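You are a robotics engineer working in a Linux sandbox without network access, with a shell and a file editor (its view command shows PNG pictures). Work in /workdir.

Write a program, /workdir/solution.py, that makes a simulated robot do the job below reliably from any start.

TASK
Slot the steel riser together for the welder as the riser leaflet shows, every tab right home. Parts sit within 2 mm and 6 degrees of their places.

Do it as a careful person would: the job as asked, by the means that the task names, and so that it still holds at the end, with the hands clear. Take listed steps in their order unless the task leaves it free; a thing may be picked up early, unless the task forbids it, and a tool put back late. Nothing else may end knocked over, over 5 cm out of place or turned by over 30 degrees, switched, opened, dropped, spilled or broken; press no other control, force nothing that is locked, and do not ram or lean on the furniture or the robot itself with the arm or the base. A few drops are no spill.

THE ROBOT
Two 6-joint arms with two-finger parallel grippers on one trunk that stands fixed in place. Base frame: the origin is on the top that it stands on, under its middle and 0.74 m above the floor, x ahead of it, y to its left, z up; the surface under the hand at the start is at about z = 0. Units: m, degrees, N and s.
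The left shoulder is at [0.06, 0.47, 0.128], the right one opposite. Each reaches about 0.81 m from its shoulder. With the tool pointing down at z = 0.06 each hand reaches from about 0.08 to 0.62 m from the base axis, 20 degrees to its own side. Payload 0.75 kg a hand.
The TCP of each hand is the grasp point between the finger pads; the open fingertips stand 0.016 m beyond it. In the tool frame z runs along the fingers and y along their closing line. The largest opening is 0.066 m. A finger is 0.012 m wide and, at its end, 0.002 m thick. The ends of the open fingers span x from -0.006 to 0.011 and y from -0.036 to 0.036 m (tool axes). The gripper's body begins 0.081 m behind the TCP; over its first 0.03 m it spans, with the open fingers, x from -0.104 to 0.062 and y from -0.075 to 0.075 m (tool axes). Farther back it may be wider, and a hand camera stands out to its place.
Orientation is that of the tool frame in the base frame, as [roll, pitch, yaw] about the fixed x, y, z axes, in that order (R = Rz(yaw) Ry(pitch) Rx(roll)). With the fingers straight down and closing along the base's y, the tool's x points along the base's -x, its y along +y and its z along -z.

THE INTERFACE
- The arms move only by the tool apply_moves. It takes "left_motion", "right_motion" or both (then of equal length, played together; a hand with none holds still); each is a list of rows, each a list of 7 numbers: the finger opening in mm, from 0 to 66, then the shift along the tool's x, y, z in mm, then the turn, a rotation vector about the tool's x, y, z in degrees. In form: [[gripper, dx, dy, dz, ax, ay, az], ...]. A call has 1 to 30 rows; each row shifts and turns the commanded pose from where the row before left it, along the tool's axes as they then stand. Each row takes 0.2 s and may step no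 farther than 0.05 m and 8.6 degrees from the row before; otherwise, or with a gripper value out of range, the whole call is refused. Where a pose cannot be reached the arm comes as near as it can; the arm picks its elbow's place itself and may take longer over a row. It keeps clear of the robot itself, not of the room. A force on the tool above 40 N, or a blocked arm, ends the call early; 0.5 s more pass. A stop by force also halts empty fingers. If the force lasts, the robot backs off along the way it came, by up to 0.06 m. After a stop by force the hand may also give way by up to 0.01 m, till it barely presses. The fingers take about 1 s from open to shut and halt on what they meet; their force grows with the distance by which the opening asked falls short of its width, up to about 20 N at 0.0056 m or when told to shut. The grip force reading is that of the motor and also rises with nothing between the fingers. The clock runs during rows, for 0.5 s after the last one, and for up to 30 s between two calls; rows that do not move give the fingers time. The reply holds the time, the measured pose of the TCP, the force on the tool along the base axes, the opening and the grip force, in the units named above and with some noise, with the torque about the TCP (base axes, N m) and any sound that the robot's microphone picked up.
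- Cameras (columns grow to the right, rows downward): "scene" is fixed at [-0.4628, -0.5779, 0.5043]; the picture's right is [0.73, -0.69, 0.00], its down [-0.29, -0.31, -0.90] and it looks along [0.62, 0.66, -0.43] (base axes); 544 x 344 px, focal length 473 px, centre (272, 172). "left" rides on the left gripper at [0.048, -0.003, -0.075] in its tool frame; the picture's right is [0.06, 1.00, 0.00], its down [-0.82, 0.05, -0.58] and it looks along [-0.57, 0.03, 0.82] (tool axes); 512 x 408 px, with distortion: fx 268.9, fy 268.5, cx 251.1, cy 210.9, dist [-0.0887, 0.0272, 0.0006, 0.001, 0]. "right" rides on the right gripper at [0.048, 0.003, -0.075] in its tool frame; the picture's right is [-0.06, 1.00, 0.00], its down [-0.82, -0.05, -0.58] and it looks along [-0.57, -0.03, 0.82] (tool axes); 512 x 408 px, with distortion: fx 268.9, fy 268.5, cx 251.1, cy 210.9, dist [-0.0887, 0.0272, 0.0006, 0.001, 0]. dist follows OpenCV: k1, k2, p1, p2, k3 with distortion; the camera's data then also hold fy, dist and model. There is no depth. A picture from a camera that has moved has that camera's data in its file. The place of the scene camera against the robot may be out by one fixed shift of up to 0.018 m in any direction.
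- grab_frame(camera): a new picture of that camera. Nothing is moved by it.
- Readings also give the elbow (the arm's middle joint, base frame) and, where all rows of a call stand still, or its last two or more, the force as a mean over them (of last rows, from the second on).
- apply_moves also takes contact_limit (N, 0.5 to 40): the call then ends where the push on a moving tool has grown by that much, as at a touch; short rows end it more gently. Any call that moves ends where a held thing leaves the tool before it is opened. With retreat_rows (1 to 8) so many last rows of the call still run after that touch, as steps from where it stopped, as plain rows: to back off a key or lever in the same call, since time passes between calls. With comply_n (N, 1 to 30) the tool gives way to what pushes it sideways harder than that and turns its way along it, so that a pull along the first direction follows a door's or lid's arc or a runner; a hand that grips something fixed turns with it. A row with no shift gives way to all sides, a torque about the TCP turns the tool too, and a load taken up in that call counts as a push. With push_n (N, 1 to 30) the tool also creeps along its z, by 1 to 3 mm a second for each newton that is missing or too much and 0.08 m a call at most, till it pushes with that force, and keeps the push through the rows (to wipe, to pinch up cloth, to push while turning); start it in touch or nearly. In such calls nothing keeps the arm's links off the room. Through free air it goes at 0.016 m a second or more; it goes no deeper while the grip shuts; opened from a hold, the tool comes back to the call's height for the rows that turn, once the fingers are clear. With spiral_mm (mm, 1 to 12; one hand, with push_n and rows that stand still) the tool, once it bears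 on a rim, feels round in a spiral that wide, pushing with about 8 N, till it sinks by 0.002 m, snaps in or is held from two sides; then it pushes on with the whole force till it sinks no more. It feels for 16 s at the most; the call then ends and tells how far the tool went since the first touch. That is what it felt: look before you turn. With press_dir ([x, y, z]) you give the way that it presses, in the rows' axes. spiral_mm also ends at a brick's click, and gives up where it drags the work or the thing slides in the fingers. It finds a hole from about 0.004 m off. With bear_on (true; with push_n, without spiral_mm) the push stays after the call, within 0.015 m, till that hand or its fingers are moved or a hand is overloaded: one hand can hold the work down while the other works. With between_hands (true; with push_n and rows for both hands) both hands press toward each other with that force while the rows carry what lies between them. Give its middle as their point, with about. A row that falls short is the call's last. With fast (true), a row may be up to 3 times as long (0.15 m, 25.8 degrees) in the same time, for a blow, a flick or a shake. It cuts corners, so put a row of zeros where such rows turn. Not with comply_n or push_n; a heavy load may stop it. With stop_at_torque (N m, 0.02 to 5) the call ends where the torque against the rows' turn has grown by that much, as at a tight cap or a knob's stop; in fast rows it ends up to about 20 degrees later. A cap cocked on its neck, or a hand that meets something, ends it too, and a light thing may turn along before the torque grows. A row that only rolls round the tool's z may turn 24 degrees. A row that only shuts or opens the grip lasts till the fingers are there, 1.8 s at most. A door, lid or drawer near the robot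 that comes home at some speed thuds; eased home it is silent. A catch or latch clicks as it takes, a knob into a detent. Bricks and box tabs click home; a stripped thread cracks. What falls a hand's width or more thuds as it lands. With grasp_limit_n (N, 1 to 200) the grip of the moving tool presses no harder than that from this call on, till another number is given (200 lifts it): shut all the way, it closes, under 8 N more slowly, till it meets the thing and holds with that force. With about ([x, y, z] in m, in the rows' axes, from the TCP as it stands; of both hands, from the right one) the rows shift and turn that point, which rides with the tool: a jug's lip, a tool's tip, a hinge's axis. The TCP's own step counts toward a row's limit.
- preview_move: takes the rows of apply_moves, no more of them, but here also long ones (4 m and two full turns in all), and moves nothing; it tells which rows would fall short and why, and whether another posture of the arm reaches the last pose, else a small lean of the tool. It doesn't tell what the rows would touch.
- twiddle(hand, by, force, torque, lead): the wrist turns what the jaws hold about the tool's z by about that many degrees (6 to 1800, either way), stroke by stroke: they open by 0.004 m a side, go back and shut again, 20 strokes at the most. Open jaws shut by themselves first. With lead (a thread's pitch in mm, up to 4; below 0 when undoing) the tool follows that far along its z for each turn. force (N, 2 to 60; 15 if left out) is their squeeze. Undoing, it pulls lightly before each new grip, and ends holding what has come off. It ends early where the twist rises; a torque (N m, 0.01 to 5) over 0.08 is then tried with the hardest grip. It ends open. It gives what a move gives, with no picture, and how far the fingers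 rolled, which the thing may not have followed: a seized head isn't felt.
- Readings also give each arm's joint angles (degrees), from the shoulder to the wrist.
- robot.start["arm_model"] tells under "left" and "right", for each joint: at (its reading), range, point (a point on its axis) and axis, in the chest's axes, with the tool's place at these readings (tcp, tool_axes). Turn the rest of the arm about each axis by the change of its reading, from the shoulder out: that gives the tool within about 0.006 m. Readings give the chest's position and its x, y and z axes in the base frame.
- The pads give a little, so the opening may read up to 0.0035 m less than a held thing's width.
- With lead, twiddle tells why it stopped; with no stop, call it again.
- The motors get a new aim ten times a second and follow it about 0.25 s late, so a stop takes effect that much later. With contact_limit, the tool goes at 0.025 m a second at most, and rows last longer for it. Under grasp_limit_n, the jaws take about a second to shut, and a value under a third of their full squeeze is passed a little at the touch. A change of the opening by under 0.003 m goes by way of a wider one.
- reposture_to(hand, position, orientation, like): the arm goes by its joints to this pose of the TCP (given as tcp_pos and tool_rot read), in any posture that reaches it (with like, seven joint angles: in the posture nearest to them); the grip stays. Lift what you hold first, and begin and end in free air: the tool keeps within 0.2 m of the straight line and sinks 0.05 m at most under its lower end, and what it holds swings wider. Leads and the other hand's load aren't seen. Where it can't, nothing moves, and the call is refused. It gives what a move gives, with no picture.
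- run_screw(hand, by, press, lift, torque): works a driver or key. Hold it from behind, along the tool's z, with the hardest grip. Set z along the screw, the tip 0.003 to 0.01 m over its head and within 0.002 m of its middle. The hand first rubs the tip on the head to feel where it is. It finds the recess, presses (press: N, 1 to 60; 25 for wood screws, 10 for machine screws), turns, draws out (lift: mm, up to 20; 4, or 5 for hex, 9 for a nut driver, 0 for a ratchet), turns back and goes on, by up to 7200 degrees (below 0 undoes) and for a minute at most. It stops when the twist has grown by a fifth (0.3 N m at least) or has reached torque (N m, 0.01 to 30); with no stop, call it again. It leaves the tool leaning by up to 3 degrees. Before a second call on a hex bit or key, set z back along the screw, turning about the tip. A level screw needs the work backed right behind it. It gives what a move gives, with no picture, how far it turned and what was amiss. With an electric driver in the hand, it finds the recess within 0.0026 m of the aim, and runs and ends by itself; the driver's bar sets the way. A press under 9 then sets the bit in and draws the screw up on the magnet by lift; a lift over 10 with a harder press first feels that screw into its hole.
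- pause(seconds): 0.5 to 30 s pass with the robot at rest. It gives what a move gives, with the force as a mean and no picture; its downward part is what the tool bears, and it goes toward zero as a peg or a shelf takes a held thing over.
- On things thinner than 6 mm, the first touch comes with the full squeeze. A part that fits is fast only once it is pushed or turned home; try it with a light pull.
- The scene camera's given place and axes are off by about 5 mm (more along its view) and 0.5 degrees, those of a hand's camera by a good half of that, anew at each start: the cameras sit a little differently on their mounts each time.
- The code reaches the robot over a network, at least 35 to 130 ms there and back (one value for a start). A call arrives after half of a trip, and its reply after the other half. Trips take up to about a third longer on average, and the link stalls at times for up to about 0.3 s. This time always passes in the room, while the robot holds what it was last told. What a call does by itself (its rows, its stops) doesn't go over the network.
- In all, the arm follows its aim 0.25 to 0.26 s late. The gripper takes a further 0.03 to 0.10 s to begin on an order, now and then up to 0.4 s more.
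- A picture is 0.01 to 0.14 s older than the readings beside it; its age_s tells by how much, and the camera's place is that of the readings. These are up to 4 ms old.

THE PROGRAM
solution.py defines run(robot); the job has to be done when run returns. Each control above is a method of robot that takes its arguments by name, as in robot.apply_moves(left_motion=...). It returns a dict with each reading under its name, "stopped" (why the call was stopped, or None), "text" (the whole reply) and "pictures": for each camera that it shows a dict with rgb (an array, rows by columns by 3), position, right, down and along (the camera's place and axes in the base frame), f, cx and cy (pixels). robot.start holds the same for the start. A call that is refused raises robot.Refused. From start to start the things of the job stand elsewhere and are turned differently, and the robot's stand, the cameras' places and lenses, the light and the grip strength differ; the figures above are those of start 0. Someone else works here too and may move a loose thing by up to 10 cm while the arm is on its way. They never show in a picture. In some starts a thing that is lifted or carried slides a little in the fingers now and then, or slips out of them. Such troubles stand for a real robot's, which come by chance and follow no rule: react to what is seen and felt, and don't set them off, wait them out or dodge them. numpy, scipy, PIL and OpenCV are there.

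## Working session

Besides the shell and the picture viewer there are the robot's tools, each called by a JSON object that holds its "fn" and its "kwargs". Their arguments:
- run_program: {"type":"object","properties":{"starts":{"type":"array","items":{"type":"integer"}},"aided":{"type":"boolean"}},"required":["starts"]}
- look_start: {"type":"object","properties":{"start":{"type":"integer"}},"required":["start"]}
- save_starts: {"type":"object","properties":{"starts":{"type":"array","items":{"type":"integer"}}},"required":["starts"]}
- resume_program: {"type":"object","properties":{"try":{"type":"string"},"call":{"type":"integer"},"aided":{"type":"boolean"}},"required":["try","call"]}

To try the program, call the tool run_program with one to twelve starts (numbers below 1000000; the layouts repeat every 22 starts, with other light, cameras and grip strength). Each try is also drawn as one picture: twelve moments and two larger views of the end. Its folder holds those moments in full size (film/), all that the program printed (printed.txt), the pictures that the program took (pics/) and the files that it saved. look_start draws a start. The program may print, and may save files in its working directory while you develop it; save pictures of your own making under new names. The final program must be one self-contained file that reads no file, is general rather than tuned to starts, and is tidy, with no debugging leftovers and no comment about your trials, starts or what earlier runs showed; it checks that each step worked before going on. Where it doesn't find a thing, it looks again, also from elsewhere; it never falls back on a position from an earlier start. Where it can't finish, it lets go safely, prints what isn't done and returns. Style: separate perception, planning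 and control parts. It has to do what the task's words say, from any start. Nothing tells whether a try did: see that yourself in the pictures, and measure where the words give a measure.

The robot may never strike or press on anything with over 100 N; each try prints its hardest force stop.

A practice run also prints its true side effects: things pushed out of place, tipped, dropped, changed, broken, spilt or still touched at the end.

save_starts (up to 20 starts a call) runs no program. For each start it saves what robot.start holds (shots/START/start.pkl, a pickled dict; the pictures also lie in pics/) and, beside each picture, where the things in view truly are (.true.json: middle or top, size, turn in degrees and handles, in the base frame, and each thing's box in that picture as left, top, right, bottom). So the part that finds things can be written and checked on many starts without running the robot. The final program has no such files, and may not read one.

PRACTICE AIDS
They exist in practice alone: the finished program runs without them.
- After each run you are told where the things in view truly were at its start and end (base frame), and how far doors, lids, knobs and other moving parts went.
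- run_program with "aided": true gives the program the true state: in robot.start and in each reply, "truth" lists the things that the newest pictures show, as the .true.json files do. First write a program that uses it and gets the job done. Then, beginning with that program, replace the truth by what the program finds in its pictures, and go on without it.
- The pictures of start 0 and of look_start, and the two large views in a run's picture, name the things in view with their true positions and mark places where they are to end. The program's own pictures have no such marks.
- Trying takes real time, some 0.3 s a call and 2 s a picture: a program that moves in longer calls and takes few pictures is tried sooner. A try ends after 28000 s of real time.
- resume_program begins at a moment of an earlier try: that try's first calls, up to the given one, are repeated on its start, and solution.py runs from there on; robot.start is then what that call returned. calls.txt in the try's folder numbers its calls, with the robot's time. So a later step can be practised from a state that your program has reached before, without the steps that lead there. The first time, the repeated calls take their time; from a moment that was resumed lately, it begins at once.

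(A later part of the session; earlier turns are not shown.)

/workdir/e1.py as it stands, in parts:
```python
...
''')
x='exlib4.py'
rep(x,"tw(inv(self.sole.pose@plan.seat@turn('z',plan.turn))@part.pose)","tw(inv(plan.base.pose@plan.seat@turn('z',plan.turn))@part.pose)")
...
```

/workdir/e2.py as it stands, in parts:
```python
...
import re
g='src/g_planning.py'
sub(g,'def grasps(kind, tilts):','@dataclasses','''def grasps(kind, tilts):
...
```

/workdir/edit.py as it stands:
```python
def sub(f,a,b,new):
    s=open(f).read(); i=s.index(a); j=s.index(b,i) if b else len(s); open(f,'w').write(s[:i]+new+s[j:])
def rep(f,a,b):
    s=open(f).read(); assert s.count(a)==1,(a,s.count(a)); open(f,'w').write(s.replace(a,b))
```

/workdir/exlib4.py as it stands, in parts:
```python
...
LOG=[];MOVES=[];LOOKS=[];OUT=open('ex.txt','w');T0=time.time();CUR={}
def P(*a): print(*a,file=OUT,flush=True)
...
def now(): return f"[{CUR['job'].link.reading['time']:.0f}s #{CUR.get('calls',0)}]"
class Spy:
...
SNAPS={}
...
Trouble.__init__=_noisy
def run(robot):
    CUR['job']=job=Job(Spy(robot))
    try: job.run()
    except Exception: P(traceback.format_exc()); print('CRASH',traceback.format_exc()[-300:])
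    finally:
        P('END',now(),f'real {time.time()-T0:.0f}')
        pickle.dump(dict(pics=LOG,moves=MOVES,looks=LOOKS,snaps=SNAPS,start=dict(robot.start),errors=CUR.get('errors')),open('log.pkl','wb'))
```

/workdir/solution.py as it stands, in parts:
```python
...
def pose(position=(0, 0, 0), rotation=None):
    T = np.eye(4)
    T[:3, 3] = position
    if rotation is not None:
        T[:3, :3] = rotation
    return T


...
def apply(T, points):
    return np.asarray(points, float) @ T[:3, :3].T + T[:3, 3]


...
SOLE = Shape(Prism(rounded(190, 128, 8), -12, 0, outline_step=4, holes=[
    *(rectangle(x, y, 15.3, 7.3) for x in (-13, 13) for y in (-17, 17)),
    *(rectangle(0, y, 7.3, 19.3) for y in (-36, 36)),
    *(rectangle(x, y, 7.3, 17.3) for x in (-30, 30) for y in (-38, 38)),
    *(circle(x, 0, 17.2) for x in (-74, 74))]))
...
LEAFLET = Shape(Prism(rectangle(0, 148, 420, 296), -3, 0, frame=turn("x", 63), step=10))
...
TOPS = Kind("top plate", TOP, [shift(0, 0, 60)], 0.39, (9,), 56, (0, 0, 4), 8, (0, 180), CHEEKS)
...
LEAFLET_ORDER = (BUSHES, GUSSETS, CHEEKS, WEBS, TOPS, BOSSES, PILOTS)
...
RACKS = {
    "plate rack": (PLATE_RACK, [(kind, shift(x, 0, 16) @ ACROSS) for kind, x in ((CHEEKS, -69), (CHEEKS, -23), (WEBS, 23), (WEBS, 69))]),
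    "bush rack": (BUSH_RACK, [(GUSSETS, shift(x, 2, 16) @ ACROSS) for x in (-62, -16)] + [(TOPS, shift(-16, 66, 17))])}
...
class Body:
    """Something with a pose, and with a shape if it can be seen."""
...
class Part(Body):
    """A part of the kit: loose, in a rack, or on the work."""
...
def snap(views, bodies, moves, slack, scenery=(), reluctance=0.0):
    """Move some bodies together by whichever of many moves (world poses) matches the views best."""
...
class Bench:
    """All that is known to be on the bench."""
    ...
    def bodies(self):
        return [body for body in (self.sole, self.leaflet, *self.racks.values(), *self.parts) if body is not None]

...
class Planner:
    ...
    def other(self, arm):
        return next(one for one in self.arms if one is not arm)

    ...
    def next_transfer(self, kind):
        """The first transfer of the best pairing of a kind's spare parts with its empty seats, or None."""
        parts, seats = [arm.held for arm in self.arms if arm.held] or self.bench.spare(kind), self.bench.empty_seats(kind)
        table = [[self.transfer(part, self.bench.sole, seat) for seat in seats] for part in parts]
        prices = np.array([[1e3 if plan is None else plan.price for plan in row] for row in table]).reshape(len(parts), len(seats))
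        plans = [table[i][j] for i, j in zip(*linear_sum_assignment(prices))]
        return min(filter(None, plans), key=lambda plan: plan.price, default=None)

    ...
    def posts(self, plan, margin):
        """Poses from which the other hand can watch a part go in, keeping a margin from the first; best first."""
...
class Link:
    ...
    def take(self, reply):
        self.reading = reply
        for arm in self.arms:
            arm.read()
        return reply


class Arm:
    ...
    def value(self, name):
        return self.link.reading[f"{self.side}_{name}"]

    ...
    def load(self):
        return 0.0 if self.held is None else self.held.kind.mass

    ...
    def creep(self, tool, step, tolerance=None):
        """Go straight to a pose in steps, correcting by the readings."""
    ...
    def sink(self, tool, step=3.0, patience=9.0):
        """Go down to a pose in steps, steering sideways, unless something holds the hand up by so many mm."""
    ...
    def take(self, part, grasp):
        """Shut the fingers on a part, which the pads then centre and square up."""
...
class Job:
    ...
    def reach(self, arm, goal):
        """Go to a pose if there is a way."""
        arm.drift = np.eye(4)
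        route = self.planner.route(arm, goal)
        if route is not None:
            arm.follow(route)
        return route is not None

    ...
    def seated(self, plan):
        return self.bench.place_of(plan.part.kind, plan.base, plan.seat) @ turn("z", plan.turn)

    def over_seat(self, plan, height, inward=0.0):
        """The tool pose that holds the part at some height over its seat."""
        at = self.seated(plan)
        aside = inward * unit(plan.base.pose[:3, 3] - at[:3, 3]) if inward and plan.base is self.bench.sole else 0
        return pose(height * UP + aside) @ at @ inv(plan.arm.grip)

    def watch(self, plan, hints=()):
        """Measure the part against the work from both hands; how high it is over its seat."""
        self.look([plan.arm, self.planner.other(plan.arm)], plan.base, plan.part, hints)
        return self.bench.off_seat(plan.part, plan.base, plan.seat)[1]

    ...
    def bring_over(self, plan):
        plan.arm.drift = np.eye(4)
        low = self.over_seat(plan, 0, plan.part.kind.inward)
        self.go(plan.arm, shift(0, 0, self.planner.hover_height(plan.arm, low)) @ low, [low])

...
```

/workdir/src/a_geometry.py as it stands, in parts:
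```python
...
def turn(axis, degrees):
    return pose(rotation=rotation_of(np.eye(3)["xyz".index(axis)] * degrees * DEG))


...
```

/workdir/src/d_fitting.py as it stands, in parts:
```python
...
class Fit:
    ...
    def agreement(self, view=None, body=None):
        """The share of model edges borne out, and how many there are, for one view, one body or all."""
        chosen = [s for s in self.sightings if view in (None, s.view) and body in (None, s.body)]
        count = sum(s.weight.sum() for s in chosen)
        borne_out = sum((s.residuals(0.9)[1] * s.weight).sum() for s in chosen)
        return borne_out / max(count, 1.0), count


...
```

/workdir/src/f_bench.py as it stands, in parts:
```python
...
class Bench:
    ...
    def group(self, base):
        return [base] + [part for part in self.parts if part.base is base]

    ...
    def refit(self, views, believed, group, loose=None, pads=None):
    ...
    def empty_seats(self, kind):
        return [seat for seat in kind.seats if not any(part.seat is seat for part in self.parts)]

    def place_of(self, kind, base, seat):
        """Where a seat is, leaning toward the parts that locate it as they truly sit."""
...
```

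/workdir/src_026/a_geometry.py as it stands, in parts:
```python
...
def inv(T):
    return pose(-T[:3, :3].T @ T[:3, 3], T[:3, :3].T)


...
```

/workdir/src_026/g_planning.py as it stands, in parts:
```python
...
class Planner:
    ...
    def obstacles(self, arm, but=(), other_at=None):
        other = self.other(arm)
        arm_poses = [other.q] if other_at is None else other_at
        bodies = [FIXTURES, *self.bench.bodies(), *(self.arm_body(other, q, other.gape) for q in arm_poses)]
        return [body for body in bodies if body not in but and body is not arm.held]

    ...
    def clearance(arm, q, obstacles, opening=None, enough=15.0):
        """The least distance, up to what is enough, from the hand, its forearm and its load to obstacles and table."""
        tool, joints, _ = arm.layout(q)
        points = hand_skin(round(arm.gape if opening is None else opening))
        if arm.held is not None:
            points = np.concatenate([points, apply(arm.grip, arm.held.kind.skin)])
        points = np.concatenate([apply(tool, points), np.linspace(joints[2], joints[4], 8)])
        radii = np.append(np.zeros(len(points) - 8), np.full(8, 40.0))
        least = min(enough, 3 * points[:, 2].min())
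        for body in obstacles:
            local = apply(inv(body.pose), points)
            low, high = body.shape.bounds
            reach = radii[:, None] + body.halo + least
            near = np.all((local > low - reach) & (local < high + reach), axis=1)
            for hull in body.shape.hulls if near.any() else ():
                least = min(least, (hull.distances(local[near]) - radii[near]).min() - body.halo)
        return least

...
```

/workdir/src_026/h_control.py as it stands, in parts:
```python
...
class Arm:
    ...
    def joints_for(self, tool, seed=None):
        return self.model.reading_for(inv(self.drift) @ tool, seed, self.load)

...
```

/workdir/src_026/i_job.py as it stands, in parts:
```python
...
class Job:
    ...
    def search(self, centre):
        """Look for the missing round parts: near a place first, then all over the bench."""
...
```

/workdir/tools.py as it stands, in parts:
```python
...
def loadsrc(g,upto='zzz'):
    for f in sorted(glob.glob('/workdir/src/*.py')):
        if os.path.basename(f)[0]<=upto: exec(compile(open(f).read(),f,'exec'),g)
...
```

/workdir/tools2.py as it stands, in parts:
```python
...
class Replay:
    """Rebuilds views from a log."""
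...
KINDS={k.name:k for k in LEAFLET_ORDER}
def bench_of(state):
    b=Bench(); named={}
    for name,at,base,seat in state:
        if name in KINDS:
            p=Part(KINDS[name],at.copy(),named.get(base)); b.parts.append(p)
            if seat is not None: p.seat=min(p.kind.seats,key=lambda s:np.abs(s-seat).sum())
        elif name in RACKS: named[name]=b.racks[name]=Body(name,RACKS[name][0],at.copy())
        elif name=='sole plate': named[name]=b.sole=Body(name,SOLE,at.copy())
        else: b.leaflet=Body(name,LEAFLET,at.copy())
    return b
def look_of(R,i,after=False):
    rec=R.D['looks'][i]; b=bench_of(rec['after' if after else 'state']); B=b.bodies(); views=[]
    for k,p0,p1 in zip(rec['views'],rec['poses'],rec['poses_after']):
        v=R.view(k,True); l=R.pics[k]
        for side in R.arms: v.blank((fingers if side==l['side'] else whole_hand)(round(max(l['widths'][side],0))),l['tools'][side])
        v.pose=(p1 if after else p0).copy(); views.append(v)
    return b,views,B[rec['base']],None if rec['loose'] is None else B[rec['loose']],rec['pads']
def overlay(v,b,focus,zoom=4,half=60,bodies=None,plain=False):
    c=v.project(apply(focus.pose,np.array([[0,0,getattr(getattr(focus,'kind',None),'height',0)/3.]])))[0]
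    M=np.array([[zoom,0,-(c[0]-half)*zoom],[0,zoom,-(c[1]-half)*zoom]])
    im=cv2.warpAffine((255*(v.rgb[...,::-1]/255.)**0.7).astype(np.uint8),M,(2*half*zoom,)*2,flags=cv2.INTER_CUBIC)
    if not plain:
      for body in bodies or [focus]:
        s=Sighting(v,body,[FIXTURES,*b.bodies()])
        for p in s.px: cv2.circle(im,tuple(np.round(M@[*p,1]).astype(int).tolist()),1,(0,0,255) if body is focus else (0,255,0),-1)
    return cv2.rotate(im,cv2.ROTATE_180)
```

```bash
cd /workdir && python - <<'EOF'
from edit import *
sub('exlib4.py','def run(robot):',None,'''def bench_of(state):
    b=Bench(); named={}; KINDS={k.name:k for k in LEAFLET_ORDER}
    for name,at,base,seat in state:
        if name in KINDS:
            p=Part(KINDS[name],at.copy(),named.get(base)); b.parts.append(p)
            if seat is not None: p.seat=min(p.kind.seats,key=lambda s:np.abs(s-seat).sum())
        elif name in RACKS: named[name]=b.racks[name]=Body(name,RACKS[name][0],at.copy())
        elif name=='sole plate': named[name]=b.sole=Body(name,SOLE,at.copy())
        else: b.leaflet=Body(name,LEAFLET,at.copy())
    return b
def restore(robot,folder,call):
    D=pickle.load(open(f'/workdir/runs/{folder}/log.pkl','rb')); snap=D['snaps'][call]; spy=Spy(robot); spy.start=D['start']
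    CUR['job']=job=Job(spy); CUR['calls']=call; CUR['errors']=D['errors']; CUR['start']=D['start']
    job.bench.__dict__.update(bench_of(snap['state']).__dict__); B=job.bench.bodies()
    for a,s in zip(job.arms,snap['arms']):
        a.model.errors=s['errors'].copy()
        for k in ('q','aim','band','way','lead','opening','grip','drift'): setattr(a,k,s[k])
        a.held=None if s['held'] is None else B[s['held']]
    job.link.reading=snap['reading']; P('RESUMED',folder,call,[np.array(robot.start[a.side+'_tcp_pos'])*1000-np.array(a.value('tcp_pos'))*1000 for a in job.arms])
    job.survey=lambda:None
    return job
RESUME=None
def trial(job): job.run()
def run(robot):
    CUR['job']=job=restore(robot,*RESUME) if RESUME else Job(Spy(robot))
    try: trial(job)
    except Exception: P(traceback.format_exc()); print('CRASH',traceback.format_exc()[-300:])
    finally:
        P('END',now(),f'real {time.time()-T0:.0f}')
        pickle.dump(dict(pics=LOG,moves=MOVES,looks=LOOKS,snaps=SNAPS,start=CUR.get('start') or dict(robot.start),errors=CUR.get('errors')),open('log.pkl','wb'))
''')
EOF
cat > t1.py <<'EOF'

RESUME=('026_start18',549)
def trial(job):
    plan=job.planner.next_transfer(TOPS); CUR['plan']=plan; arm=plan.arm; watcher=job.planner.other(arm); CUR['tag']='place top plate'
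    job.bring_over(plan)
    any(job.reach(watcher, post) for margin in (20, 10) for post in job.planner.posts(plan, margin)[:12])
    job.watch(plan)
    for off in ((0,-3.5),(4,0),(-2.5,3)):
        arm.creep(job.over_seat(plan,20),7); job.watch(plan)
        o=pose(job.bench.sole.pose[:3,:3]@(*off,0))
        arm.sink(o@job.over_seat(plan,12.5)); job.watch(plan)
        arm.creep(o@job.over_seat(plan,11),3,0.7); job.watch(plan)
        r=job.link.take(job.link.robot.apply_moves(**{arm.side+'_motion':[[0,0,0,0,0,0,0]]*3},push_n=6,spiral_mm=4))
        P('SPIRAL',now(),r['text'])
        arm.aim=arm.q.copy(); arm.way=np.zeros(6); arm.lead=np.zeros(6)
        job.watch(plan,[job.seated(plan)])
        P([t for t in CUR['reply']['truth'] if 'plate' in t['name']and 'rack' not in t['name'] and 'cheek' not in t['name']])
EOF
cat src/*.py exlib4.py t1.py > solution.py
```

```text
(no output)
```

{"fn": "resume_program", "kwargs": {"try": "026_start18", "call": 549, "aided": true}}

```text
start 18: the program ran to its end; ended at 557 s after 0 calls; force stops 0; side effects: riser top is still touched; picture: runs/027_start18/film.png
truly, at the start (base frame, m): cheek plate middle [0.155, 0.346, 0.045], turned -15.0 degrees; cross web middle [0.132, 0.257, 0.04], turned -15.0 degrees; tabbed gusset middle [0.132, -0.113, 0.034], turned 0.0 degrees; short bush middle [0.246, 0.069, 0.011], turned -89.0 degrees; cheek plate middle [0.143, 0.302, 0.045], turned -15.0 degrees; cross web middle [0.12, 0.213, 0.04], turned -15.0 degrees; tabbed gusset middle [0.132, -0.159, 0.034], turned 0.0 degrees; short bush middle [0.06, -0.341, 0.011], turned -126.0 degrees; slotted top plate middle [0.196, -0.159, 0.021], turned -90.0 degrees; tall boss middle [0.176,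 -0.351, 0.014], turned -56.0 degrees; brass pilot middle [0.254, -0.14, 0.02], turned -153.0 degrees; riser leaflet middle [0.405, -0.031, 0.133], turned -97.0 degrees; plate rack middle [0.137, 0.279, 0.008], turned -105.0 degrees; slotted sole plate middle [0.13, 0.05, 0.006], turned -90.0 degrees; bush rack middle [0.13, -0.175, 0.009], turned -90.0 degrees; black rest button middle [0.274, -0.438, 0.023], turned -90.0 degrees
truly, at the end (base frame, m): cheek plate middle [0.113, 0.05, 0.041], turned -90.0 degrees; cross web middle [0.13, 0.08, 0.036], turned 0.0 degrees; tabbed gusset middle [0.094, 0.05, 0.03], turned -180.0 degrees; cheek plate middle [0.147, 0.05, 0.041], turned -90.0 degrees; cross web middle [0.13, 0.02, 0.036], turned 0.0 degrees; tabbed gusset middle [0.166, 0.05, 0.03], turned 0.0 degrees; short bush middle [0.13, -0.024, 0.013], turned 144.0 degrees; slotted top plate middle [0.196, -0.16, 0.055], turned -90.0 degrees; tall boss middle [0.176, -0.351, 0.014], turned -56.0 degrees; brass pilot middle [0.254, -0.14, 0.02], turned -153.0 degrees; bush rack middle [0.13, -0.176, 0.009], turned -90.0 degrees; slotted sole plate middle [0.13, 0.05, 0.006], turned -90.0 degrees; plate rack middle [0.137, 0.281, 0.008], turned -104.0 degrees; riser leaflet middle [0.405, -0.031, 0.133], turned -97.0 degrees
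CRASH "solution.py", line 2073, in trial
    plan=job.planner.next_transfer(TOPS); CUR['plan']=plan; arm=plan.arm; watcher=job.planner.other(arm); CUR['tag']='place top plate'
                                                                ^^^^^^^^
AttributeError: 'NoneType' object has no attribute 'arm'
```

```bash
cd /workdir && cat runs/027_start18/ex.txt | head -5; cat > n21.py <<'EOF'
from tools2 import *
loadsrc(globals())
D=pickle.load(open('runs/026_start18/log.pkl','rb'))
class R: start=D['start']
job=Job(R); snap=D['snaps'][549]
job.bench.__dict__.update(bench_of(snap['state']).__dict__); B=job.bench.bodies()
for a,s in zip(job.arms,snap['arms']):
    a.model.errors=s['errors'].copy()
    for k in ('q','aim','band','way','lead','opening','grip','drift'): setattr(a,k,s[k])
    a.held=None if s['held'] is None else B[s['held']]
arm=job.arms[1]; print(arm.held.name,inv(arm.grip),job.bench.empty_seats(TOPS))
for yaw in (0,180):
    tool=job.bench.place_of(TOPS,job.bench.sole,TOPS.seats[0])@turn('z',yaw)@inv(arm.grip); q=arm.joints_for(tool); print(tool,q)
    if q is not None:
        for b in job.planner.obstacles(arm,[arm.held],[]): print(b.name,job.planner.clearance(arm,q,[b],TOPS.opening,10))
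EOF
python n21.py
```

```text
RESUMED 026_start18 549 [array([ 0. ,  0. , -0.2]), array([-0.1, -0.2, -0.2])]
Traceback (most recent call last):
  File "solution.py", line 2065, in run
    try: trial(job)
         ~~~~~^^^^^
top plate [[-1.    0.   -0.01  2.69]
 [ 0.    1.    0.    0.  ]
 [ 0.01  0.   -1.   11.61]
 [ 0.    0.    0.    1.  ]] [array([[ 1.,  0.,  0.,  0.],
       [ 0.,  1.,  0.,  0.],
       [ 0.,  0.,  1., 60.],
       [ 0.,  0.,  0.,  1.]])]
[[  0.    -1.    -0.   130.8 ]
 [ -1.    -0.    -0.01  53.89]
 [  0.01   0.    -1.    83.98]
 [  0.     0.     0.     1.  ]] [ 1.45  0.67  1.03 -0.03  1.44 -0.14]
robot 10
sole plate 10
leaflet 10
plate rack 10
bush rack 10
cheek plate -0.9773236798103824
cheek plate -0.21400331146138996
cross web -0.7952702113133867
cross web -0.8216909515824256
gusset 8.851566210016507
gusset 8.74233586554459
short bush 10
short bush 10
tall boss 10
brass pilot 10
[[ -0.     1.    -0.   130.81]
 [  1.     0.     0.    48.51]
 [  0.    -0.    -1.    83.99]
 [  0.     0.     0.     1.  ]] [ 1.45  0.64  1.09 -0.03  1.4   3.  ]
robot 10
sole plate 10
leaflet 10
plate rack 10
bush rack 10
cheek plate -0.8833430421645261
cheek plate -1.1326491606346991
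cross web -0.8236668241728466
cross web -0.3988706950195393
gusset 8.884644865127193
gusset 8.68172854375949
short bush 10
short bush 10
tall boss 10
brass pilot 10
```

```bash
cd /workdir && python - <<'EOF'
from edit import *
f='src/g_planning.py'
rep(f,'''        """The least distance, up to what is enough, from the hand, its forearm and its load to obstacles and table."""''','''        """The least distance, up to what is enough, from hand and forearm to obstacles and table.

        The hand is taken as it is, with its load, unless an opening is given for it.
        """''')
rep(f,'''        if arm.held is not None:
            points = np.concatenate([points, apply(arm.grip''','''        if arm.held is not None and opening is None:
            points = np.concatenate([points, apply(arm.grip''')
EOF
cat src/*.py exlib4.py t1.py > solution.py
```

```text
(no output)
```

{"fn": "resume_program", "kwargs": {"try": "026_start18", "call": 549, "aided": true}}

```text
start 18: the program ran to its end; ended at 630 s after 51 calls; force stops 0; side effects: riser top is still touched; picture: runs/028_start18/film.png
truly, at the start (base frame, m): cheek plate middle [0.155, 0.346, 0.045], turned -15.0 degrees; cross web middle [0.132, 0.257, 0.04], turned -15.0 degrees; tabbed gusset middle [0.132, -0.113, 0.034], turned 0.0 degrees; short bush middle [0.246, 0.069, 0.011], turned -89.0 degrees; cheek plate middle [0.143, 0.302, 0.045], turned -15.0 degrees; cross web middle [0.12, 0.213, 0.04], turned -15.0 degrees; tabbed gusset middle [0.132, -0.159, 0.034], turned 0.0 degrees; short bush middle [0.06, -0.341, 0.011], turned -126.0 degrees; slotted top plate middle [0.196, -0.159, 0.021], turned -90.0 degrees; tall boss middle [0.176, -0.351, 0.014],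 turned -56.0 degrees; brass pilot middle [0.254, -0.14, 0.02], turned -153.0 degrees; riser leaflet middle [0.405, -0.031, 0.133], turned -97.0 degrees; plate rack middle [0.137, 0.279, 0.008], turned -105.0 degrees; slotted sole plate middle [0.13, 0.05, 0.006], turned -90.0 degrees; bush rack middle [0.13, -0.175, 0.009], turned -90.0 degrees; black rest button middle [0.274, -0.438, 0.023], turned -90.0 degrees
truly, at the end (base frame, m): cheek plate middle [0.113, 0.05, 0.041], turned -90.0 degrees; cross web middle [0.13, 0.08, 0.036], turned 0.0 degrees; tabbed gusset middle [0.094, 0.05, 0.03], turned -180.0 degrees; short bush middle [0.13, 0.124, 0.013], turned -95.0 degrees; cheek plate middle [0.147, 0.05, 0.041], turned -90.0 degrees; cross web middle [0.13, 0.02, 0.036], turned 0.0 degrees; tabbed gusset middle [0.166, 0.05, 0.03], turned 0.0 degrees; short bush middle [0.13, -0.024, 0.013], turned 144.0 degrees; slotted top plate middle [0.13, 0.05, 0.076], turned -91.0 degrees; tall boss middle [0.176, -0.351, 0.014], turned -56.0 degrees; brass pilot middle [0.254, -0.14, 0.02], turned -153.0 degrees; slotted sole plate middle [0.13, 0.05, 0.006], turned -90.0 degrees; plate rack middle [0.137, 0.281, 0.008], turned -104.0 degrees; bush rack middle [0.13, -0.176, 0.009], turned -90.0 degrees; riser leaflet middle [0.405, -0.031, 0.133], turned -97.0 degrees
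```

```bash
cd /workdir && cat runs/028_start18/ex.txt | grep -v '^left_\|joint\|elbow\|chest' | cut -c1-420
```

```text
RESUMED 026_start18 549 [array([ 0. ,  0. , -0.2]), array([-0.1, -0.2, -0.2])]
  look 0 [566s #553] 0.74 0.76 h4 cam 0.9 0.8 slip (-0.8 -0.0 -0.8 | 0.4 0.6 -0.2) seat (-0.8 7.3 16.4 | -0.6 1.5 0.7) cpu 1.6
    creep 4.5,-2.1,-6.5/1.3
  look 1 [568s #556] 0.69 0.77 h3 cam 1.0 0.8 slip (-0.1 -0.0 0.4 | -0.1 -0.4 0.1) seat (-1.9 -3.3 13.5 | -0.4 1.0 -0.1) cpu 1.3
    sink True -1.0,-0.0,-1.0f1
  look 2 [570s #559] 0.75 0.76 h2 cam 0.1 0.2 slip (0.1 0.0 -0.2 | -0.2 0.2 -0.0) seat (0.4 -2.3 11.6 | 0.0 0.3 0.4) cpu 1.4
    creep -1.0,0.1,-1.0/0.3 -1.0,-0.0,-0.9/0.4 0.2,1.6,4.6/0.5 0.3,-0.7,-0.3/0.3 0.3,0.1,-0.1/0.4
  look 3 [576s #566] 0.68 0.77 h1 cam 0.6 0.4 slip (-0.0 -0.0 -0.0 | 0.1 0.1 -0.0) seat (0.7 -3.8 10.3 | 0.0 -0.3 -0.4) cpu 1.0
SPIRAL [594s #567] time: 594.4
right_tcp_pos: [0.1352, 0.0599, 0.0904]
right_tool_rot: [-178.5, 1.1, -89.4]
right_ft_force: [0.9, 17.7, 8.5]
right_mean force: [0.17, -0.84, 6.58]
right_moment: [-0.35, -0.17, -0.11]
right_width: 0.0559
right_gripper_force: 30.5
the right tool went since the first touch: [-0.0018, 0.0043, -0.0025]
  look 4 [594s #569] 0.68 0.77 h5 cam 0.2 0.1 slip (0.3 0.0 -2.5 | -0.1 1.4 0.0) seat (6.6 -2.7 9.4 | -0.3 -0.1 -0.5) cpu 1.9
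[{'name': 'slotted top plate', 'centre': [0.133, 0.056, 0.085], 'size': [0.12, 0.056, 0.008], 'yaw': -91.0, 'tilt': 0, 'foot_top_z': [0.081, 0.089]}, {'name': 'slotted sole plate', 'centre': [0.13, 0.05, 0.006], 'size': [0.19, 0.128, 0.012], 'yaw': -90.0, 'tilt': 0, 'foot_top_z': [0.0, 0.012]}]
    creep 0.9,-2.5,-5.5/0.8 0.8,-3.1,-9.7/1.3
  look 5 [598s #573] 0.69 0.75 h4 cam 0.9 0.3 slip (-0.1 -0.0 0.0 | 0.1 -1.2 -0.0) seat (-1.6 -0.8 11.1 | 0.3 -0.0 -0.1) cpu 1.9
    sink True 
  look 6 [598s #575] 0.70 0.76 h1 cam 0.4 0.2 slip (0.0 0.0 -0.0 | 0.1 0.0 -0.0) seat (-1.6 -0.8 11.6 | 0.3 -0.0 -0.2) cpu 0.6
    creep 0.7,-0.4,-1.0/0.3 0.8,-1.2,-0.5/0.4 0.9,-0.3,-0.2/0.4 0.1,0.4,-0.3/0.3
  look 7 [604s #581] 0.75 0.78 h2 cam 1.0 0.2 slip (0.0 0.0 -0.1 | 0.0 -0.2 -0.0) seat (4.5 -0.3 9.7 | 0.3 -0.0 -0.1) cpu 1.3
SPIRAL [613s #582] time: 612.9
right_tcp_pos: [0.1319, 0.0557, 0.0791]
right_tool_rot: [-179.4, -0.8, -89.0]
right_ft_force: [1.2, 1.1, -0.3]
right_mean force: [0.09, -1.32, 4.74]
right_moment: [0.09, -0.22, 0.02]
right_width: 0.0536
right_gripper_force: 29.5
the right tool went since the first touch: [-0.0009, -0.0048, -0.0114]
stopped in row 3 (right hand): it sank and bears again, or is held from two sides; the commanded pose is now the measured one
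  look 8 [613s #584] 0.74 0.72 h4 cam 0.3 0.2 slip (0.4 -0.1 -2.3 | 0.5 -0.4 -0.1) seat (1.6 0.2 0.8 | -0.0 0.3 0.1) cpu 1.6
[{'name': 'slotted top plate', 'centre': [0.13, 0.051, 0.076], 'size': [0.12, 0.056, 0.008], 'yaw': -90.0, 'tilt': 0, 'foot_top_z': [0.072, 0.08]}, {'name': 'slotted sole plate', 'centre': [0.13, 0.05, 0.006], 'size': [0.19, 0.128, 0.012], 'yaw': -90.0, 'tilt': 0, 'foot_top_z': [0.0, 0.012]}]
    creep -0.3,-1.1,-4.3/0.8 -0.5,-1.1,-7.2/0.9 -0.3,0.3,-1.0/0.3
  look 9 [617s #589] 0.67 0.78 h4 cam 0.2 0.2 slip (0.0 0.0 -0.0 | -0.0 -0.0 0.0) seat (1.0 0.5 19.0 | -0.1 -0.1 -0.7) cpu 1.6
    sink True 0.2,0.6,3.7f6 -0.1,0.1,1.2f6 0.1,0.1,-0.2f6
  look 10 [621s #594] 0.80 0.80 h2 cam 0.2 0.2 slip (0.1 -0.0 -0.1 | -0.0 0.1 -0.0) seat (-1.7 3.0 12.6 | 0.0 -0.1 -0.5) cpu 0.9
    creep -0.3,-0.3,1.0/0.1
  look 11 [623s #597] 0.77 0.79 h3 cam 0.5 0.3 slip (-0.0 0.0 -0.0 | -0.0 -0.0 -0.0) seat (-1.6 3.1 11.7 | 0.1 -0.1 -0.4) cpu 1.2
SPIRAL [629s #598] time: 629.4
right_tcp_pos: [0.1313, 0.0544, 0.079]
right_tool_rot: [-179.0, 1.5, -89.2]
right_ft_force: [-1.3, -11.3, -3.0]
right_mean force: [1.11, 8.7, 3.73]
right_moment: [0.4, -0.04, 0.02]
right_width: 0.0536
right_gripper_force: 30.3
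the right tool went since the first touch: [0.0019, 0.001, -0.0089]
stopped in row 3 (right hand): it sank and bears again, or is held from two sides; the commanded pose is now the measured one
  look 12 [629s #600] 0.79 0.74 h3 cam 0.5 0.3 slip (0.2 -0.1 -0.3 | 0.3 2.6 0.1) seat (0.4 0.8 0.6 | -0.6 0.6 -0.5) cpu 1.2
[{'name': 'slotted top plate', 'centre': [0.13, 0.05, 0.076], 'size': [0.12, 0.056, 0.008], 'yaw': -91.0, 'tilt': 0, 'foot_top_z': [0.072, 0.081]}, {'name': 'slotted sole plate', 'centre': [0.13, 0.05, 0.006], 'size': [0.19, 0.128, 0.012], 'yaw': -90.0, 'tilt': 0, 'foot_top_z': [0.0, 0.012]}]
END [629s #600] real 156
```

```bash
cd /workdir && for r in runs/026_start1 runs/026_start16 runs/021_start1; do echo == $r; grep -B5 -A1 -m1 '^STOP\|^TROUBLE' $r/ex.txt | cut -c1-330; done; echo; grep -H 'slip (' runs/02[16]_*/ex.txt | python -c "
import sys,re
for l in sys.stdin:
    m=re.search(r'slip \((\S+) (\S+) (\S+) \| (\S+) (\S+) (\S+)\) seat \((\S+) (\S+) (\S+)',l); v=list(map(float,m.groups()))
    if (abs(v[2])>2.8 or abs(v[0])>3 or abs(v[4])>5) and v[8]>9 and 'start22' not in l and 'start35' not in l: print(l[5:170].strip())
"
```

```text
== runs/026_start1
    creep 0.1,-2.2,-0.1/0.4 0.2,-0.2,1.8/0.5 0.5,-0.2,1.9/0.6 0.5,0.2,2.1/0.1
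  look 44 [420s #414] 0.74 0.74 h1 cam 0.3 moved (-0.1 -0.6 -0.0 | -0.4 0.1 -0.3) cpu 0.2
    creep 0.2,-0.2,0.8/0.4 0.4,-0.3,0.8/0.4 -0.2,0.4,1.1/0.7 0.2,-0.2,1.4/0.3 -1.0,0.8,-0.9/0.7 0.3,-1.5,0.5/0.6 0.9,-1.4,0.7/0.5 -0.3,-0.2,0.7/0.5
  take [428s #423] width 5.5 (-0.3 0.0 0.7 | 0.0 0.3 0.0)
    creep -0.5,1.9,-2.3/0.3 -0.3,0.6,-1.4/0.4 -0.5,0.2,-0.6/0.3
TROUBLE [431s #427] the cross web left the fingers
Traceback (most recent call last):
== runs/026_start16
  look 65 [586s #551] 0.76 0.76 h1 cam 0.1 moved (0.3 0.0 -0.1 | -0.4 0.1 -0.0) cpu 0.1
    creep 0.0,-0.0,1.3/0.3 -0.4,-0.3,0.7/0.4 0.0,0.4,0.8/0.3 0.2,0.1,1.0/0.3
  take [592s #556] width 55.7 (0.1 0.0 1.0 | 0.0 0.1 0.0)
    creep -0.6,-1.1,-0.9/0.1 -0.7,-1.3,-0.9/0.1 0.1,0.5,-0.9/0.1
PLACE [595s #560]
STOP [595s #561] apply_moves stopped in row 2 (right hand): the held thing left the tool; the commanded pose is now the measured one ["left joints allow a turn about the tool's z of: [250.0, -90.0]", 'stopped in row 2 (right hand): the held thing left the tool; the commanded pose is now the measured one']
TROUBLE [596s #561] the left arm was stopped: stopped in row 2 (right hand): the held thing left the tool; the commanded pose is now the measured one
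== runs/021_start1
  look 67 [568s #555] 0.71 0.71 h1 cam 0.4 moved (0.1 -0.1 0.0 | -0.5 0.2 0.0) cpu 0.1
    creep -0.0,0.1,-0.3/0.3 0.6,0.6,1.2/0.3 0.5,0.1,1.6/0.2 0.6,-0.6,0.7/0.3 -0.1,0.0,-0.6/0.3
  take [574s #561] width 55.7 (0.0 0.0 -0.6 | 0.0 -0.0 0.0)
    creep -0.8,-1.0,-0.3/0.2 -0.2,-0.0,-1.3/0.2 0.0,-0.4,-1.1/0.2
PLACE [577s #565]
STOP [577s #566] apply_moves stopped in row 9 (right hand): the held thing left the tool; the commanded pose is now the measured one ["right joints allow a turn about the tool's z of: [190.0, -150.0]", 'stopped in row 9 (right hand): the held thing left the tool; the commanded pose is now the measured one']
TROUBLE [579s #566] the right arm was stopped: stopped in row 9 (right hand): the held thing left the tool; the commanded pose is now the measured one

021_start1/ex.txt:  look 35 [347s #302] 0.81 0.76 h2 cam 0.4 0.7 slip (0.2 -0.0 6.7 | -0.1 -0.4 0.2) seat (-3.6 -2.6 55.4 | -0.0 0.7 -0.6) cpu 1.1
026_start16/ex.txt:  look 52 [490s #447] 0.86 0.83 h2 cam 0.3 0.3 slip (-0.0 -0.0 3.0 | 0.1 0.2 0.0) seat (-0.4 0.1 11.7 | -0.2 0.1 -0.3) cpu 1.3
026_start18/ex.txt:  look 69 [587s #583] 0.67 0.70 h2 cam 3.7 0.8 slip (-1.3 0.9 3.6 | 0.4 -0.3 -0.1) seat (1.0 -0.5 12.0 | -0.4 -0.3 0.5) cpu 1.3
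026_start20/ex.txt:  look 46 [448s #402] 0.83 0.69 h2 cam 0.4 0.6 slip (-0.3 0.2 4.2 | 0.2 0.1 0.1) seat (-0.6 -0.2 85.2 | 0.5 0.0 -0.7) cpu 1.5
026_start28/ex.txt:  look 31 [331s #273] 0.78 0.70 h2 cam 1.3 1.5 slip (-0.2 0.2 4.6 | 0.0 0.2 0.3) seat (-2.6 -0.4 15.8 | 0.3 1.5 -1.3) cpu 1.0
026_start28/ex.txt:  look 39 [382s #330] 0.77 0.80 h2 cam 1.0 1.2 slip (-0.5 0.2 4.7 | -0.1 0.2 0.3) seat (-1.8 -10.1 54.7 | -0.3 1.8 -0.7) cpu 1.3
```

```bash
cd /workdir && grep -h '^HOME' runs/026_*/ex.txt | python -c "
import sys,re,collections,numpy as np
d=collections.defaultdict(list)
for l in sys.stdin:
    m=re.search(r'\] (.*) \[(.*)\]',l); d[m[1]].append(list(map(float,m[2].split())))
for k,v in d.items(): print(k,len(v),np.median(v,0),np.max(v,0),np.min(v,0)[1])
"; cat > n22.py <<'EOF'
from tools2 import *
import collections
d=collections.defaultdict(list)
for run in ('11','18','20','22','28','35'):
    R=Replay('runs/026_start'+run)
    for i,rec in enumerate(R.D['looks']):
        if rec['loose'] is not None: continue
        b,views,base,loose,pads=look_of(R,i,True)
        tip=apply(views[0].pose@inv(R.pics[rec['views'][0]]['seat']),(3,0,45))
        part=min([p for p in b.parts if p.name==rec['tag'][5:]],key=lambda p:np.linalg.norm(p.middle-tip))
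        f=b.refit(views,[views[0].pose],b.group(base)); d[part.name].append(f.agreement(body=part))
        if base.name in RACKS:
            for kind,place in RACKS[base.name][1]:
                if not any(np.linalg.norm((base.pose@place-p.pose)[:3,3])<10 for p in b.parts):
                    ph=Part(kind,base.pose@place,base); b.parts.append(ph); f=b.refit(views,[views[0].pose],b.group(base)); d['phantom '+kind.name].append(f.agreement(body=ph)); b.parts.remove(ph)
for k,v in d.items(): print(k,len(v),np.min(v,0),np.median(v,0),np.max(v,0))
EOF
python n22.py
```

```text
short bush 20 [0.3 0.4 0.4] [0.7 0.8 1. ] 0.1
gusset 20 [0.4  0.5  0.45] [0.7 0.8 0.9] 0.4
cheek plate 20 [0.45 0.5  0.25] [1.  0.8 0.5] 0.2
cross web 18 [0.4  0.3  0.25] [0.8 0.7 0.6] 0.1
top plate 6 [0.7  0.35 0.75] [1.  0.5 1.1] 0.1
tall boss 5 [0.7 0.8 0.5] [0.8 1.  0.7] -0.2
brass pilot 5 [0.7 0.7 0.6] [1.2 1.1 0.9] 0.6
short bush 24 [  0.68 100.9 ] [  0.82 118.41] [  0.94 129.  ]
gusset 24 [ 0.55 54.33] [ 0.75 66.73] [ 0.84 94.88]
phantom gusset 36 [0. 0.] [ 0.23 54.54] [  0.34 100.88]
cheek plate 24 [  0.72 157.93] [  0.8  185.61] [  0.85 260.81]
phantom cheek plate 60 [ 0.2 24.9] [  0.34 203.61] [  0.81 303.57]
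cross web 24 [  0.6  128.06] [  0.77 142.41] [  0.84 156.91]
phantom cross web 12 [  0.25 130.63] [  0.35 167.  ] [  0.45 180.8 ]
top plate 12 [  0.68 253.8 ] [  0.77 283.2 ] [  0.82 306.31]
tall boss 10 [  0.71 125.84] [  0.76 129.75] [  0.86 150.89]
brass pilot 8 [ 0.57 96.57] [  0.62 102.86] [  0.83 128.32]
```

```bash
cd /workdir && diff -rq src src_026; grep -n 'kind\.width\|kind\.opening\|\.postures()\|plan\.grasp\|asides\|\.grasp\b' src/*.py | cut -c1-170
```

```text
Files src/a_geometry.py and src_026/a_geometry.py differ
Files src/b_solids.py and src_026/b_solids.py differ
Files src/c_parts.py and src_026/c_parts.py differ
Files src/d_fitting.py and src_026/d_fitting.py differ
Files src/f_bench.py and src_026/f_bench.py differ
Files src/g_planning.py and src_026/g_planning.py differ
src/c_parts.py:52:    def __init__(self, name, shape, seats, mass, gates, width, grip, depth, turns, rests_on=None, inward=0.0, asides=(0,)):
src/c_parts.py:58:        self.asides = asides  # how far along its x axis that point may be moved where room is short
src/c_parts.py:78:CHEEKS = Kind("cheek plate", CHEEK, [shift(0, y) for y in (-17, 17)], 0.28, (10.5,), 6, (0, 0, 54), 6, (0, 180), inward=4.0, asides=(0, -16, 16))
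src/f_bench.py:201:            for at in sweep(views, kind.shape, self.levels(places), kind.postures()["standing"], 3, 7):
src/f_bench.py:205:            here = [self.guess(kind, kind.postures()["standing"], views, site) for kind in ROUND_KINDS]
src/f_bench.py:207:                here += [self.guess(kind, kind.postures()["lying"], views, site) for kind in ROUND_KINDS]
src/g_planning.py:22:    for aside, tilt, spin in itertools.product(kind.asides, tilts, (0,) if len(kind.turns) > 1 else (0, 180)):
src/g_planning.py:176:            room = [self.clearance(arm, one, obstacles, kind.opening, 10) for one in (q, *away)]
src/g_planning.py:204:                    price += sum(arm.cramp(q, kind.opening) for q in postures if q is not None)
src/g_planning.py:231:            for at in [spot @ posture for posture in kind.postures()["standing"] + kind.postures()["lying"][::2]]:
src/g_planning.py:256:        tool = part.pose @ plan.grasp
src/g_planning.py:257:        stations = [shift(0, 0, height) @ seated @ plan.grasp for height in (0, 45, 90)] + [seated @ plan.grasp @ shift(0, 0, -self.LOOK_BACK)]
src/g_planning.py:258:        hands = self.hands(arm, stations, kind.opening)
src/g_planning.py:270:        own, found = knowledge(arm, tool, [(fingers(kind.width), tool)]), []
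src/g_planning.py:275:                doubt = np.linalg.inv(own + knowledge(watcher, post, [(fingers(OPEN), post), (whole_hand(kind.width), tool)]))
src/h_control.py:79:        return self.opening if self.held is None else self.held.kind.width
src/h_control.py:147:        return self.held is not None and self.width < self.held.kind.width - 4
src/h_control.py:216:        if not -4 < self.width - part.kind.width < 2:
src/h_control.py:217:            self.set_fingers(part.kind.opening)
src/i_job.py:120:        tool = part.pose @ plan.grasp
src/i_job.py:121:        arm.opening = part.kind.opening
src/i_job.py:124:        arm.creep(part.pose @ plan.grasp @ shift(0, 0, part.kind.grip[2] - part.kind.height - part.kind.depth - 8), 12, 1.5)
src/i_job.py:126:        arm.creep(part.pose @ plan.grasp, 5, 0.8)
src/i_job.py:127:        arm.take(part, plan.grasp)
src/i_job.py:170:        arm.set_fingers(plan.part.kind.opening)
```

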